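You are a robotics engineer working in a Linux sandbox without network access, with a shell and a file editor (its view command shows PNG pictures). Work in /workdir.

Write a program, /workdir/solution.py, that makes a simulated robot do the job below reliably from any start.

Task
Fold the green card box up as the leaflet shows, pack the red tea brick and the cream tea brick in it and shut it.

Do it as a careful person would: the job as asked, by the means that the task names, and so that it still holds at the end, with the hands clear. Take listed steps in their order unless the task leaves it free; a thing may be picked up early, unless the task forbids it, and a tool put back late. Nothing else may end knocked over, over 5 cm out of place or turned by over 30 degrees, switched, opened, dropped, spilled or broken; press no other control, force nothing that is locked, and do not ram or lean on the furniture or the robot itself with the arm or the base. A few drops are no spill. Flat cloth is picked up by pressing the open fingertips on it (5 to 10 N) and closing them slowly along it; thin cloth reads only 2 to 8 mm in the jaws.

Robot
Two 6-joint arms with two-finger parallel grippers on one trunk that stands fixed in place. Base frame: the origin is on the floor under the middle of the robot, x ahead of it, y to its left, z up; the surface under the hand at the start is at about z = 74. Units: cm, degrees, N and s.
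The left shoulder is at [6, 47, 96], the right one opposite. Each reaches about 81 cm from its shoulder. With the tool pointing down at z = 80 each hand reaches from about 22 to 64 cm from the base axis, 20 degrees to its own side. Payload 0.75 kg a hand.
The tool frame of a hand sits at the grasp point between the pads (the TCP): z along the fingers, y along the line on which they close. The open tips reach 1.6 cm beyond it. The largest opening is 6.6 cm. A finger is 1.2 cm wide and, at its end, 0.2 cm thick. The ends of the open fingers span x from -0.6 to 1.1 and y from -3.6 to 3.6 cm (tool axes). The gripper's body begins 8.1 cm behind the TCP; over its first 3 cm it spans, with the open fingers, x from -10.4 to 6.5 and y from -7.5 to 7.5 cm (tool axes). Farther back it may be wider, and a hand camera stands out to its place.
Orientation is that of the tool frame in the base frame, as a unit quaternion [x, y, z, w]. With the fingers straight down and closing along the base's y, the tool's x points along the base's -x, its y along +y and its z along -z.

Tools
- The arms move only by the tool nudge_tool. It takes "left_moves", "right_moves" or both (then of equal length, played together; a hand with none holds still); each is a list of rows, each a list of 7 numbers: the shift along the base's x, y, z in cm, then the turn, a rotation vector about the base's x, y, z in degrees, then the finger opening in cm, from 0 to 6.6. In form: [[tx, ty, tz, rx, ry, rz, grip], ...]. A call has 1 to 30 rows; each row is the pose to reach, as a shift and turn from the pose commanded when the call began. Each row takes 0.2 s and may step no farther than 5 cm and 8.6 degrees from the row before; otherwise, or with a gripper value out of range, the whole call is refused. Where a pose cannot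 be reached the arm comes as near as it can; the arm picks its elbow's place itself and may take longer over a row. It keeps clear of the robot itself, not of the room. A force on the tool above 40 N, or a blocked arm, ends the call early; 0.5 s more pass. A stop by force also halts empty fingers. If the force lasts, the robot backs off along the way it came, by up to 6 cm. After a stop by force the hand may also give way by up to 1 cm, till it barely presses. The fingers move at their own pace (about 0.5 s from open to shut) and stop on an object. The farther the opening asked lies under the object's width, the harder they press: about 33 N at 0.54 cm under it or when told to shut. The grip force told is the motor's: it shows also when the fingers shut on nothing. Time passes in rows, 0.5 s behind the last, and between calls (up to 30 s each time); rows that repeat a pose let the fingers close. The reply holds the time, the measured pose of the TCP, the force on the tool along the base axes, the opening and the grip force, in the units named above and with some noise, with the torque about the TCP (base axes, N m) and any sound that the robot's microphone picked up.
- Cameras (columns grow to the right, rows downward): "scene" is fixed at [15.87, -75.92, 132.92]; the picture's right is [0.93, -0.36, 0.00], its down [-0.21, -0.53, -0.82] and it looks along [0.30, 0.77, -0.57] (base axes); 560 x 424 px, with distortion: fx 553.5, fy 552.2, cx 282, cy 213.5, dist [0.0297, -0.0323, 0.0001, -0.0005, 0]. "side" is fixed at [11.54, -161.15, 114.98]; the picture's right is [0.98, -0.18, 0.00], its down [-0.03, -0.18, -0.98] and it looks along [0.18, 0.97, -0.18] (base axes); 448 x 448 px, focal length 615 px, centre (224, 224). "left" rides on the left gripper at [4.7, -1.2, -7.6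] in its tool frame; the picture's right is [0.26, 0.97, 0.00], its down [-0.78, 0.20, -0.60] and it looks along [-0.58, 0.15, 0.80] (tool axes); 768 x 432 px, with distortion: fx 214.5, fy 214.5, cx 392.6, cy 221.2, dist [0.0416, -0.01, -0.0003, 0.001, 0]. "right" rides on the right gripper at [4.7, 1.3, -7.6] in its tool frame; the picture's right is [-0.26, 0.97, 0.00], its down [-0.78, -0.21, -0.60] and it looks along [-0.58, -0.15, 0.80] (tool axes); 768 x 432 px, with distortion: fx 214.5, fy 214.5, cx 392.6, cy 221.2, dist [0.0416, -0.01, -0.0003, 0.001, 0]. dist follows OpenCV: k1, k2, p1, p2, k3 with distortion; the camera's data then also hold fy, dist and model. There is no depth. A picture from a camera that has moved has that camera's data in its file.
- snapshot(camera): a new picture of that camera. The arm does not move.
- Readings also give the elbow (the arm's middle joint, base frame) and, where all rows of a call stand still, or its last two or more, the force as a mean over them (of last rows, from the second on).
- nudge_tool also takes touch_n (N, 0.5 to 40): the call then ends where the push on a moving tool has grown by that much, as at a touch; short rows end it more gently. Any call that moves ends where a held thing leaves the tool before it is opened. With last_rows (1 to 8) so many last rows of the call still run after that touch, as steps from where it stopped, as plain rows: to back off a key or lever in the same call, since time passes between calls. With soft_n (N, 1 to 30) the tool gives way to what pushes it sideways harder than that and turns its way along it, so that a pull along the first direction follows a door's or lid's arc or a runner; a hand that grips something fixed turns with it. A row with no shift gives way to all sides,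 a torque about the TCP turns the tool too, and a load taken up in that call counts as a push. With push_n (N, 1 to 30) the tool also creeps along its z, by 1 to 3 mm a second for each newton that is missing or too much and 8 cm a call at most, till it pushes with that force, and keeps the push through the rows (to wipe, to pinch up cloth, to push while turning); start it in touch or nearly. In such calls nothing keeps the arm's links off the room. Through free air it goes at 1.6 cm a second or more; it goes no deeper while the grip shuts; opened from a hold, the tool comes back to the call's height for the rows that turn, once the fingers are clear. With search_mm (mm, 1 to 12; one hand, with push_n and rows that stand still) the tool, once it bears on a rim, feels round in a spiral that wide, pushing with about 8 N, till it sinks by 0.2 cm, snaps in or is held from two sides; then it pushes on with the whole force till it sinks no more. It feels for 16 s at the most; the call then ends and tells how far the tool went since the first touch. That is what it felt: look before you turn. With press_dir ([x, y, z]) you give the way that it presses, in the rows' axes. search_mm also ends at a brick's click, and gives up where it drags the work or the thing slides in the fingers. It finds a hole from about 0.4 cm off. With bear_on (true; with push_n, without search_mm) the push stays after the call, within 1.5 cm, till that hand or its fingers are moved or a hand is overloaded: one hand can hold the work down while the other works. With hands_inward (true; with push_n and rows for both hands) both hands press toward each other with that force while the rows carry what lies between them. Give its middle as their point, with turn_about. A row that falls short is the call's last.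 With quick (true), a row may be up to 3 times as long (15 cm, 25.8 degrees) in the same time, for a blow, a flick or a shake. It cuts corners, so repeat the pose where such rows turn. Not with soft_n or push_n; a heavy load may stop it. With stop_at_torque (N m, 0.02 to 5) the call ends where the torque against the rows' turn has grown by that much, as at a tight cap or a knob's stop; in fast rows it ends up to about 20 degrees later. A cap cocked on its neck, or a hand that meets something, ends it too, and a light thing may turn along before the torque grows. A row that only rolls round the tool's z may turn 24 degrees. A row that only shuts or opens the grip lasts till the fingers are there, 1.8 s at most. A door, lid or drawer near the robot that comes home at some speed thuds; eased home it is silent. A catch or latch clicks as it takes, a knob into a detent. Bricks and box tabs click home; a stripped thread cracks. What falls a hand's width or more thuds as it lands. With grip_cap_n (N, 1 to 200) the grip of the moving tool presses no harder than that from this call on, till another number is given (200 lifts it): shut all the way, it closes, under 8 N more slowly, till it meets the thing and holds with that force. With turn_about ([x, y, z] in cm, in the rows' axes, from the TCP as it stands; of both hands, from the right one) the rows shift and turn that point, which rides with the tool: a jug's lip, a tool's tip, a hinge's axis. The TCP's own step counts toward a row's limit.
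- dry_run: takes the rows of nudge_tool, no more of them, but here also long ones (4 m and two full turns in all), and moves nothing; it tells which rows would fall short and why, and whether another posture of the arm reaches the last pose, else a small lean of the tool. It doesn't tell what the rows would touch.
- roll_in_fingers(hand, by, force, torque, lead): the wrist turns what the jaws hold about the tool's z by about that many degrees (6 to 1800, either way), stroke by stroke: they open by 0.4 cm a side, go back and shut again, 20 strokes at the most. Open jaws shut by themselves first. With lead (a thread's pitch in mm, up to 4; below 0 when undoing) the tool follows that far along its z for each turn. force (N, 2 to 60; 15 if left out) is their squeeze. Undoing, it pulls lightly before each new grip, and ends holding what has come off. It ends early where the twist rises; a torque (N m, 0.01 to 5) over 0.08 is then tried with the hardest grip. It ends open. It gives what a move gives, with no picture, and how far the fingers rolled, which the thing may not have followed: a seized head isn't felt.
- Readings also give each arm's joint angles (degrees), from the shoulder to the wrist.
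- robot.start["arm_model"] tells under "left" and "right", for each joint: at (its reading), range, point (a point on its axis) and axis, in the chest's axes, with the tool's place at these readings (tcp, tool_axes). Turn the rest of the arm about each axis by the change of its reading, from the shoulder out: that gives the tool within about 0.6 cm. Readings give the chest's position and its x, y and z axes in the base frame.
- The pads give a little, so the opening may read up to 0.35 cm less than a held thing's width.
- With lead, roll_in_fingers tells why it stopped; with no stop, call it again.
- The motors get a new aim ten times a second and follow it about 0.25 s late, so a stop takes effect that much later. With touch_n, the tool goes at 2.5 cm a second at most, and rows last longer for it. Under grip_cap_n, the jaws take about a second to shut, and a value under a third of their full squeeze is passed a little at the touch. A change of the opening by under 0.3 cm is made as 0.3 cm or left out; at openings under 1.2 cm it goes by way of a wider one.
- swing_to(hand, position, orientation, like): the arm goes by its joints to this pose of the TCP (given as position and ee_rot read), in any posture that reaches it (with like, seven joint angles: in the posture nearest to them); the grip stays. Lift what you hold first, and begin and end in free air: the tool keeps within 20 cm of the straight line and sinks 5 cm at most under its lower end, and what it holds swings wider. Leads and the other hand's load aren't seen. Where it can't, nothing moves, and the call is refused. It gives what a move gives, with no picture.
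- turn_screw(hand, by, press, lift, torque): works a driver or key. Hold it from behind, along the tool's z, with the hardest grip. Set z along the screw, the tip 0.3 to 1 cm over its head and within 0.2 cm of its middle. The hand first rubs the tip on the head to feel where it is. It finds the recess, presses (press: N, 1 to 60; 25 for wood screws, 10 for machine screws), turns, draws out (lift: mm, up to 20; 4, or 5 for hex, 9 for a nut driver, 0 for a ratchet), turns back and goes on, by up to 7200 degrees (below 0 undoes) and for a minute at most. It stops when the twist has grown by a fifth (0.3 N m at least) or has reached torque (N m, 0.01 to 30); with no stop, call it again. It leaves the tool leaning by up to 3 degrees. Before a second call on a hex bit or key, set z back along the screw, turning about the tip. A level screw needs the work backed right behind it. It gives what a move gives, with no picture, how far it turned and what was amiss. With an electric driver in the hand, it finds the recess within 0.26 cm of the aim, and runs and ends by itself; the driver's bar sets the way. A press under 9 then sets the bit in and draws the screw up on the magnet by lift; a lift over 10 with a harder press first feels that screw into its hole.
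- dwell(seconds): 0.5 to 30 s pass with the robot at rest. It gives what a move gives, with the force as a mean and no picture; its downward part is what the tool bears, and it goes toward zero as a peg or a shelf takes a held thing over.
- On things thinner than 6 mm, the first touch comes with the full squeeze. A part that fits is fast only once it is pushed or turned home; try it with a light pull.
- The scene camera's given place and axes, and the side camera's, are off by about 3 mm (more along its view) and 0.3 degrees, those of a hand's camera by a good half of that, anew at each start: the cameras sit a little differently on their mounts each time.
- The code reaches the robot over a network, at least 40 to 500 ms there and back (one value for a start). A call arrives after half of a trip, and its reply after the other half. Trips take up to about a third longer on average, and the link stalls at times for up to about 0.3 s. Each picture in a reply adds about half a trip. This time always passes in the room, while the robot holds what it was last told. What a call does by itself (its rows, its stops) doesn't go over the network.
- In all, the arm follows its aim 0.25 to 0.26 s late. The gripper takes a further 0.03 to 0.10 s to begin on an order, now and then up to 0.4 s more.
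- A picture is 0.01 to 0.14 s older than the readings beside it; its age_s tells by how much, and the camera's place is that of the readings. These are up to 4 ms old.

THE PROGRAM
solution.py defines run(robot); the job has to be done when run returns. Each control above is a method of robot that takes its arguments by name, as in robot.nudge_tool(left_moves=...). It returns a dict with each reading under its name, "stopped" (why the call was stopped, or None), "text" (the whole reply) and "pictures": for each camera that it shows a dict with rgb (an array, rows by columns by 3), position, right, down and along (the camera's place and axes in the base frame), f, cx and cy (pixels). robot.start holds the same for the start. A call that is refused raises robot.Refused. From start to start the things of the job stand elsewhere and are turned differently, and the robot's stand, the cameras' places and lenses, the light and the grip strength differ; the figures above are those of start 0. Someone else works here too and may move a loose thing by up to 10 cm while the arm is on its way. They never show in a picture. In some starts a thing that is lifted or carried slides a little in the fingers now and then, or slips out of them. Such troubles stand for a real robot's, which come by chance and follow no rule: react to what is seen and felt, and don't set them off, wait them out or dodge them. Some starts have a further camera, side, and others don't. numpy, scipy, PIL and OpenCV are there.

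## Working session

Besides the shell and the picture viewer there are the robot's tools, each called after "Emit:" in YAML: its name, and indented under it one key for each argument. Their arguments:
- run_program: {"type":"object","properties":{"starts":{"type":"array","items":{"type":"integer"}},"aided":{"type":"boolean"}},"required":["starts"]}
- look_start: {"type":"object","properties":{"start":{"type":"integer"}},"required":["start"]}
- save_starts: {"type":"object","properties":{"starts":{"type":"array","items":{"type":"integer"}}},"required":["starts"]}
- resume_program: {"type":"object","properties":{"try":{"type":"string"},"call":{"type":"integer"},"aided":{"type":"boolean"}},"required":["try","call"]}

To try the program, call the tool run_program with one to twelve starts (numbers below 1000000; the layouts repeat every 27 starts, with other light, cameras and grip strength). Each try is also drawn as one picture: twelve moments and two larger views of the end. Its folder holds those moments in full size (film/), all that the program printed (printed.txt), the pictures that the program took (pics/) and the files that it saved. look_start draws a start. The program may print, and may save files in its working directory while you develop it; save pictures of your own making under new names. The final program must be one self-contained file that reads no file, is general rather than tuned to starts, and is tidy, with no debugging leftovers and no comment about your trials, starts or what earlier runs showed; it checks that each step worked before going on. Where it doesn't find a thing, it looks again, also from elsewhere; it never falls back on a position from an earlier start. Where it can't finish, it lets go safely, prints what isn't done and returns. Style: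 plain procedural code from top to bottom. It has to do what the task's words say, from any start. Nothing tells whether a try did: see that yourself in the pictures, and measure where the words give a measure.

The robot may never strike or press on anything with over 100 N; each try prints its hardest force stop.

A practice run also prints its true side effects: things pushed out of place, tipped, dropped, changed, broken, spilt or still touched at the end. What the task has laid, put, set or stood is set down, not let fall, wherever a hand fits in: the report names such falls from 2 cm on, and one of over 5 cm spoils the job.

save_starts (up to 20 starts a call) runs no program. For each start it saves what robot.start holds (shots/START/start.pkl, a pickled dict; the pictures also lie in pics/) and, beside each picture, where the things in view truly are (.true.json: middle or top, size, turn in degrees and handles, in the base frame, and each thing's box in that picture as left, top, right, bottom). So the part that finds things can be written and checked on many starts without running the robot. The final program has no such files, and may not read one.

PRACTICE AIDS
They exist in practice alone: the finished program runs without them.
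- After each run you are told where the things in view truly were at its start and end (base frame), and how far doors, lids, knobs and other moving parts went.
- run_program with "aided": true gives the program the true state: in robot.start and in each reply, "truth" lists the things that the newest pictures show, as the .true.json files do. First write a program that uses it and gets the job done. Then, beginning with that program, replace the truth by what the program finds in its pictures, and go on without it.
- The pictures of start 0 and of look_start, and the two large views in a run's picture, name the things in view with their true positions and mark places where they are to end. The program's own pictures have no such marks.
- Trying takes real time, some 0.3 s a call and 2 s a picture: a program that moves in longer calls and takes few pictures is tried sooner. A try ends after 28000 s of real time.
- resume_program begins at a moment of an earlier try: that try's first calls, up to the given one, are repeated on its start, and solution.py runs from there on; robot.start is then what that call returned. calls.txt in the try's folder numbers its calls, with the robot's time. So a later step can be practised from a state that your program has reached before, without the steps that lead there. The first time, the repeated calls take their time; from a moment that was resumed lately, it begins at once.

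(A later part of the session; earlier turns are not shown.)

```bash
cd /workdir && sed -n '2200,2371p' solution.py
```

```text
    end = on_panel('lid', (-23.8, 0), dict(back=back, lid=lid))[0]
    lean = np.interp(back + lid, (45, 100, 160, 180), (25, 40, 40, 32))
    depth = np.interp(back + lid, (72, 100, 150), (2.5, 7.3, 8.6))
    M, (cos, sin) = across(toward(1, 0, 0), lean, (flip, 0)), ray(max(back + lid, 113 - lean))
    tip = end + toward(cos, 0, -sin) * depth - toward(sin, 0, cos) * (CARD / 2 + 0.15 + away)
    tip[2] = max(tip[2], TABLE + 0.6 + grip * np.sin(lean * RAD))
    return tip + toward(ahead, 0, 0) - M @ tip_of(flip, grip), M, grip


def cupping_way(flip):
    return [cupping(flip, back, lid) for back, lid in ((24, 0), (70, 8), (90, 12), (90, 70), (90, 90))]


def push_back_up(flip):
    """Gets behind the lid and pushes till the back wall stands."""
    hand, back, lid = 'left', X[ANGLE['back']] - 4, max(X[ANGLE['lid']], 0)
    approach(hand, lambda: drawn_back(cupping(flip, back, lid, 2.0), 0, 9))
    go(hand, *cupping(flip, back, lid, 2.0))
    ARM[hand]['spot'] = tip_of(flip, 6.6)
    follow(hand, [cupping(flip, back + (92 - back) * f, lid + 12 * f, ahead=0.8 * f) for f in np.linspace(0, 1, 14)])


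def before_front(M, u, h):
    """Tool pose with the shut fingertips at a place in the box's middle plane."""
    return at(u, 0, h) - M @ TIP, M, 0.0


def plan_shut():
    """The room there is for shutting the lid, the left hand's way round, and the right hand's axes."""
    spare, flip = best_flip(cupping_way)
    if spare < 0:
        return spare, None, None
    card = np.vstack([raised_card(dict(back=90, lid=lid)) for lid in range(20, 91, 10)])
    best = (-np.inf, None)
    for skew, tilt, roll in itertools.product((0, 20, 40, 60, 80), (18, 26, 34, 42), (0, 45, -45, 90, -90, 135, -135)):
        M = leaning(own_way('right', at(8, 0, 0)) + skew, tilt, roll)
        way = [before_front(M, 7.7, 0.4), before_front(M, 6.1, 6.8)]
        most = min(1.5 if abs(roll) > 90 else 0.1, margin('right', way + [drawn_back(way[0], 6)]) / 2 - 1) - 0.005 * tilt
        if most > best[0]:
            there = min(most, gap_to_hand(way[0], card, False) - 1, room('right', way[:1], cupping_way(flip)[3:]))
            best = (there, M) if there > best[0] else best
    return min(spare, best[0] + 0.4, on_table(at(10, 0, 0))), flip, best[1]


def stand_before(M):
    """Brings the right fingertips up to the front wall and plants them there as a stop."""
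    follow('right', [before_front(M, 9.6, 1.3), before_front(M, 7.6, 1.3)], pace=1.0)
    settle('right', 0.2)
    ARM['right']['spot'] = TIP
    go('right', *before_front(M, 7.6, 0.4), push=-EZ * 11)


def flap_height():
    """How high the edge of the flap hangs over the front wall, as the right camera shows it."""
    expect({'back': 89}, 2)
    expect({'lid': 66}, 10)
    expect({'flap': 60}, 5.5)
    doubt(slice(0, 3), (0.7, 0.7, 1.5))
    found = update(take('right'))
    return on_panel('flap', (-27, 0))[0][2] - TABLE if found else 6.5


def tuck_flap(flip, M):
    """The right hand bends the flap in while the left brings the lid down. Tells whether the flap stayed in."""
    go('right', push=(0, 0, 0))
    follow('right', [before_front(M, 10.5, 2), before_front(M, 9.5, 7.6)])
    settle('right', 0.2)
    lid, edge = 68, flap_height()
    for _ in range(3):
        if abs(edge - 6.5) > 0.5:
            lid += np.clip(4 * (edge - 6.5), -7, 7)
            go('left', *cupping(flip, 90, lid, grip=5.2))
            edge = flap_height()
    edge = np.clip(edge, 5.3, 7.5)
    for u, h, force in ((7.6, edge + 1.0, 1), (6.8, edge + 0.6, 4), (6.1, edge + 0.2, 5)):
        go('left', push=toward(2 + 0.8 * force, 0, -3), rest=0)
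        go('right', *before_front(M, u, h), push=toward(-force, 0, -1), pace=0.5)
    for h, more in ((min(edge - 0.5, 6.0), 5), (5.2, 10), (4.3, 14)):
        go('right', *before_front(M, 6.1, h), push=toward(-5, 0, -3), pace=0.5)
        go('left', *cupping(flip, 90, lid + more, grip=5.0), push=toward(5, 0, -5))
    go('left', push=toward(5, 0, -8))
    stayed = (fingertip('right', 0) - at(6.25, 0, 0)) @ toward(1, 0, 0) < 0
    go('right', *before_front(M, 6.5, 5.2), push=(0, 0, 0), pace=0.5)
    go('right', *before_front(M, 8, 6), pace=0.5)
    return stayed


def is_tucked():
    """Whether the right camera shows the lid down as far as it comes with the flap inside the wall."""
    expect({'back': 88}, 3)
    expect({'lid': 80, 'flap': 82}, 10)
    doubt(slice(0, 3), (0.5, 0.5, 1))
    found = update(take('right'))
    return found and X[ANGLE['back']] + X[ANGLE['lid']] > 163


def shut():
    """With the right hand before the box as a stop, pushes the lid up and over, tucks the flap in and presses it home."""
    arrange(lambda: plan_shut()[0], LID_POSE, 3)
    _, flip, M = plan_shut()
    park('left')
    approach('right', lambda: drawn_back(before_front(M, 9.6, 1.3), 3, 5))
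    stand_before(M)
    stop, start = fingertip('right', 0), max(X[ANGLE['lid']], 0) + 14
    try:
        push_back_up(flip)
        X[:2] += toward((fingertip('right', 0) - stop) @ toward(1, 0, 0), 0, 0)[:2]
        follow('left', [cupping(flip, 90, lid, ahead=0.5) for lid in np.linspace(min(start, 68), 68, 8)],
               pace=1.0, push=toward(2, 0, -4))
        go('left', *cupping(flip, 90, 68, grip=5.2))
        NOW['tucks'] += 1
        if not (tuck_flap(flip, M) and is_tucked()) and NOW['tucks'] % 3:
            raise Jam('the flap has not gone in')
        go('right', *before_front(M, 10.5, 5.5))
        stand_before(M)
        for lid, force in ((85, 8), (90, 12), (92, 20)):
            go('left', *cupping(flip, 90, lid, grip=5.2), push=toward(4, 0, -force))
        NOW['robot'].dwell(seconds=10)
        go('left', push=(0, 0, 0))
        shift('left', toward(-0.5, 0, 1.5), pace=0.3)
        go('left', *drawn_back(cupping(flip, 60, 50, 2.0), 0, 5))
    finally:
        expect({'back': 55, 'lid': 55}, 8)
    unpin('right')
    park('left')
    park('right')
    see_lid()


def see_lid():
    """Tells a shut lid from one that has sprung open by which of the two fits a picture better."""
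    travel('left', *next(viewpoints('left', at(-3, 0, 0), 30)))
    view = take('left')
    doubt(slice(0, 3), (0.5, 0.5, 1.5))
    known, results = (X.copy(), COV.copy()), []
    for back, lid, flap, spread in ((87, 94, 85, 3), (86, 76, 75, 5), (55, 55, 70, 8)):
        X[:], COV[:] = known
        expect({'lid': lid, 'flap': flap}, spread)
        expect({'back': back}, 1.5 if back > 80 else spread)
        results.append(match(view, X, COV))
    found = accept(max(results, key=merit))
    if not found:
        look('left', False)
    if X[ANGLE['back']] > 80 and not is_shut():
        park('left')
        expect({'lid': 86}, 7)
        look('right', False)


def is_shut():
    return X[ANGLE['back']] > 80 and X[ANGLE['back']] + X[ANGLE['lid']] > 173


# ---------------------------------------------------------------- the job

def run(robot):
    """Goes through the leaflet's steps; each one checks that it has worked."""
    begin(robot)
    steps = [('find the things', survey), ('make room', clear_ground), ('fold the sides up', fold_sides),
             ('fold the ears in', fold_ears), ('make the front wall', fold_front),
             ('raise the back wall', lambda: till(lambda: X[ANGLE['back']] > 38, raise_back, 4, 'the back wall is not up')),
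             ('fold the wings and the flap in', fold_lid_edges),
             ('pack the red brick', lambda: pack_brick('red')), ('pack the cream brick', lambda: pack_brick('cream')),
             ('shut the lid', lambda: till(is_shut, shut, 7, 'the lid does not stay shut'))]
    try:
        while steps:
            steps[0][1]()
            del steps[0]
    except (GiveUp, Jam, robot.Refused, np.linalg.LinAlgError) as trouble:
        print(f'Stopped: {trouble}. Not done: {", ".join(name for name, _ in steps)}.')
    back_off()
```

```bash
cd /workdir && sed -n 172,205p solution.py; sed -n 1060,1085p solution.py; sed -n 1890,1915p solution.py
```

```text
    step = q - arm['aim'] + load - give(hand, q, arm['push'])
    arm['slack'] = np.clip(arm['slack'] + step / 0.06, -1, 1)
    arm['aim'], arm['push'] = q, push
    slack = np.where(arm['slack'] * load < -0.1, 0, arm['slack'])
    return chain(hand, q + load + arm['trim'] + FRICTION * slack - sag(hand, q))[:2]


def send(hand, poses, carrying=False, **options):
    """Plays a list of (place, axes, opening)."""
    arm = ARM[hand]
    while poses:
        p0, M0 = arm['command']
        rows = [[float(value) for value in (*(p - p0), *turn_of(M @ M0.T), np.clip(grip, 0, 6.6))]
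                for p, M, grip in poses[:30]]
        reply = NOW['reply'] = NOW['robot'].nudge_tool(**{hand + '_moves': rows}, **options)
        NOW['clicks'] += ''.join(re.findall('heard:.*', reply['text'])).count('click')
        p, M, arm['grip'] = poses[len(rows) - 1]
        arm['command'] = p, M
        lost = re.search(r'row (\d+).*left the tool', reply['stopped'] or '')
        if lost and not carrying:
            kept = {key: arm[key] for key in ('aim', 'slack', 'push')}
            forget_command(hand)
            arm.update(kept)
            poses = poses[min(int(lost[1]), len(poses) - 1):]
            poses = between((*arm['command'], poses[0][2]), poses[0], 4.8, 8.4) + poses[1:]
        elif reply['stopped'] or 'out of reach' in reply['text']:
            forget_command(hand)
            raise Jam(reply['stopped'] or 'out of reach')
        else:
            poses = poses[30:]


def between(a, b, pace, spin):
    """Evenly spaced (place, axes, opening) from just after a up to b."""
        travel(hand, *pose_for())


def till(done, step, tries, what):
    """Repeats a step till it has worked; after a move that ended early, and half way, the hands let go and look anew."""
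    for attempt in range(tries):
        if done():
            return
        try:
            if attempt == tries // 2 + 1:
                look_anew()
            if not done():
                step()
        except Jam as jam:
            print(f'Looking again: {jam}.')
            look_anew()
    if not done():
        raise GiveUp(what)


def look_anew():
    back_off()
    look('left', False)
    find_bricks()


                most = min(most, room(hand, way[::3]), *(gap_to_hand(pose, card) - 0.5 for pose in way))
                best = max(best, (most - cost - 0.3 * k, start, style, path), key=lambda plan: plan[0])
    return best


def best_carry(brick, goal, lift):
    return max([(*plan_carry(hand, brick, goal, lift), hand) for hand in HANDS], key=lambda plan: plan[0])


def take_brick(colour, hand, brick, style):
    """Makes sure of a brick's place from above and takes it by its long sides. Gives that place."""
    park(other(hand))
    travel(hand, *on_brick(brick, style, 6.6, 6))
    if not spot_brick(hand, colour, brick):
        find_again(colour)
    change = BRICKS[colour] - brick
    change[2] = wrap(2 * change[2]) / 2
    if apart(change, 0) > 2.5:
        raise Jam('the brick has been moved')
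    brick = brick + change
    if not is_at(hand, on_brick(brick, style, 6.6, 6)):
        travel(hand, *on_brick(brick, style, 6.6, 6))
    go(hand, *on_brick(brick, style, 6.6, 2.5))
    settle(hand, 0.25)
    if not comes_down(hand, on_brick(brick, style, 6.6), 0.8):
        raise Jam('a finger has landed on something')
```

```bash
cd /workdir && python3 - <<'E'
import cv2,numpy as np,glob
names='595_left 599_right 602_left 609_left 612_right 615_right 623_left 626_right 628_right 630_right 632_right 646_right 648_right 651_right 653_right 655_right 667_right 669_right 672_left 730_left'.split()
ims=[]
for n in names:
    im=cv2.resize(cv2.imread(f'runs/104_start284/pics/{n}.png'),(384,216),interpolation=cv2.INTER_AREA)
    cv2.putText(im,n,(4,18),0,0.6,(0,255,255),2); ims.append(im)
cv2.imwrite('v.png',np.vstack([np.hstack(ims[i:i+4]) for i in range(0,20,4)]))
E
```

```text
(no output)
```

View /workdir/v.png

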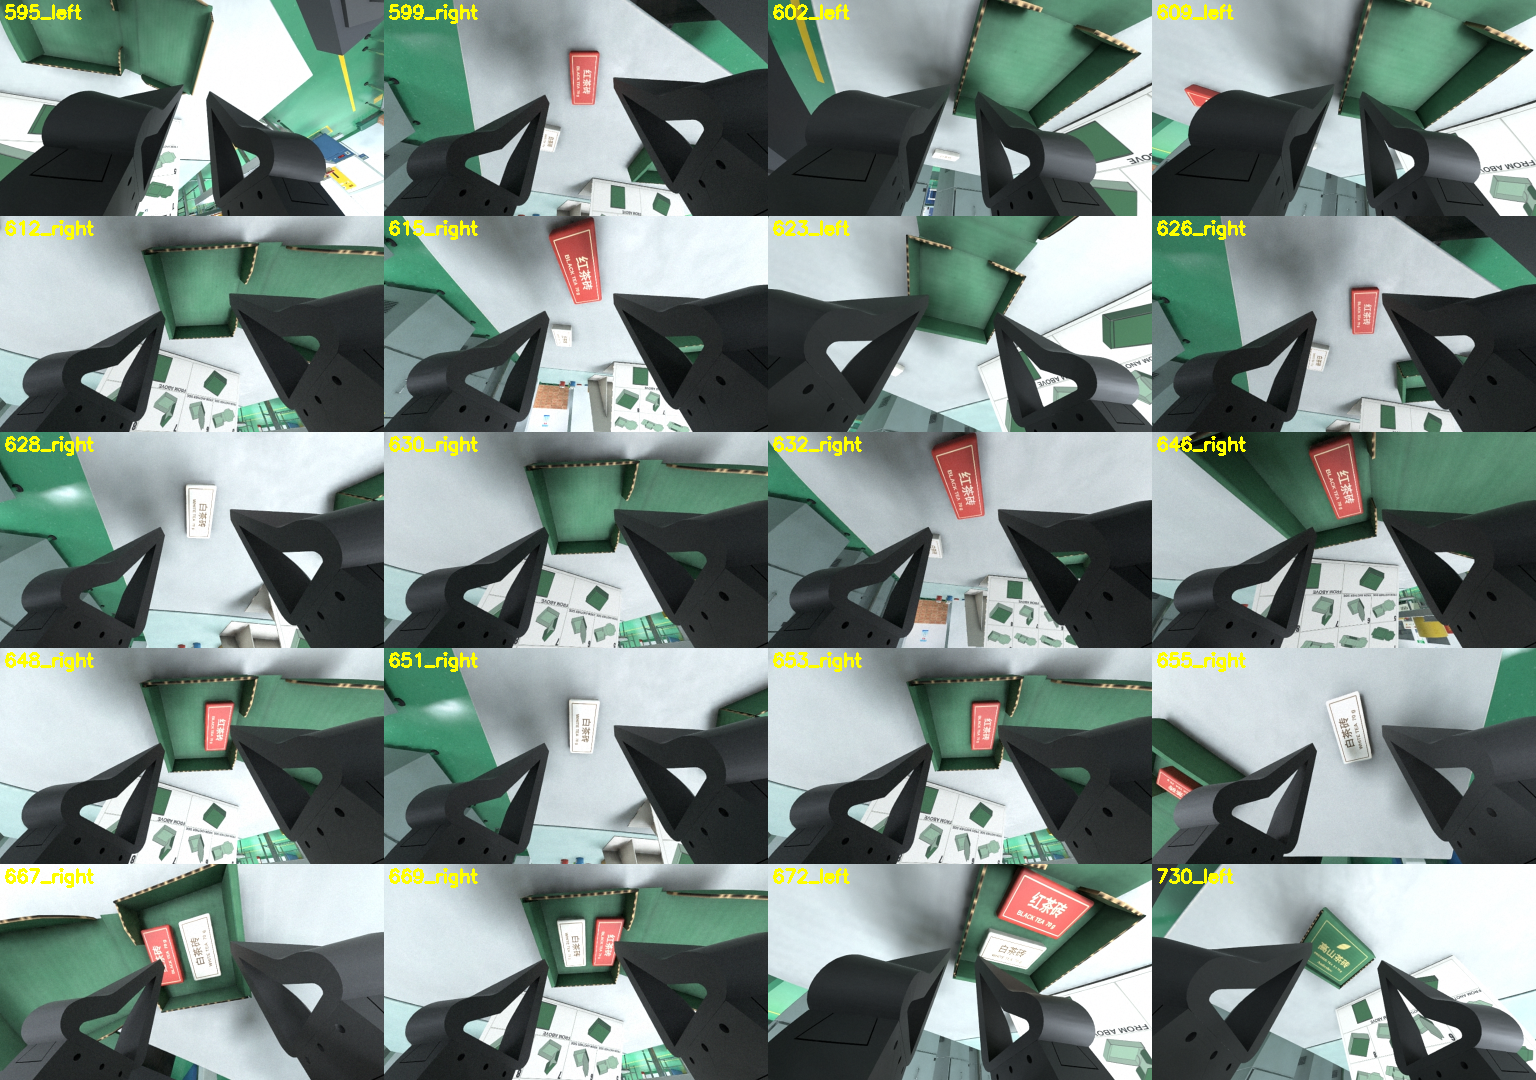

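```bash
cd /workdir && cmp solution.py runs/104_start295/solution.py && echo "delivered file = tested file"; python3 dev/lint.py solution.py 125; python3 -m py_compile solution.py && echo compiles; echo "--- file access / aids / leftovers:"; grep -n -i -E "open\(|imread|imwrite|pickle|np\.(load|save)|truth|/workdir|# dev|debug|TODO|sys\.path" solution.py; echo "--- imports:"; grep -n -E "^(import|from) " solution.py; echo "--- prints:"; grep -n "print(" solution.py; echo "--- words about trials:"; grep -n -i -E "\b(trial|start [0-9]+|run [0-9]+|earlier run|layout)" solution.py; sed -n 1,22p solution.py
```

```text
delivered file = tested file
unused top []
2371 lines; long: []
no doc []
compiles
--- file access / aids / leftovers:
--- imports:
6:import contextlib
7:import functools
8:import itertools
9:import re
11:import cv2
12:import numpy as np
13:from scipy.ndimage import maximum_filter1d
14:from scipy.spatial.transform import Rotation
--- prints:
765:def brick_print(cell):
785:    found = matches(detail, cells, brick_print(cell), np.arange(0, 360, 40 * cell))
787:    found = matches(detail, cells, brick_print(cell), angle + np.linspace(-30, 30, 7) * cell)
1074:            print(f'Looking again: {jam}.')
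2369:        print(f'Stopped: {trouble}. Not done: {", ".join(name for name, _ in steps)}.')
--- words about trials:
"""Folds the green card box as the leaflet shows, packs the two tea bricks and shuts it.

Lengths are in cm, angles in degrees, forces in N.  Places on the box are given as (u, v, h):
u toward its front wall, v along that wall, h above the table.
"""
import contextlib
import functools
import itertools
import re

import cv2
import numpy as np
from scipy.ndimage import maximum_filter1d
from scipy.spatial.transform import Rotation

TABLE = 74.0
HANDS = ('left', 'right')
EX, EY, EZ = np.eye(3)
RAD = np.pi / 180

# What is known, with its covariance: the box's x, y and heading, the angles of its 14 creases,
# each arm's joint offsets, and each camera's mounting error.
```

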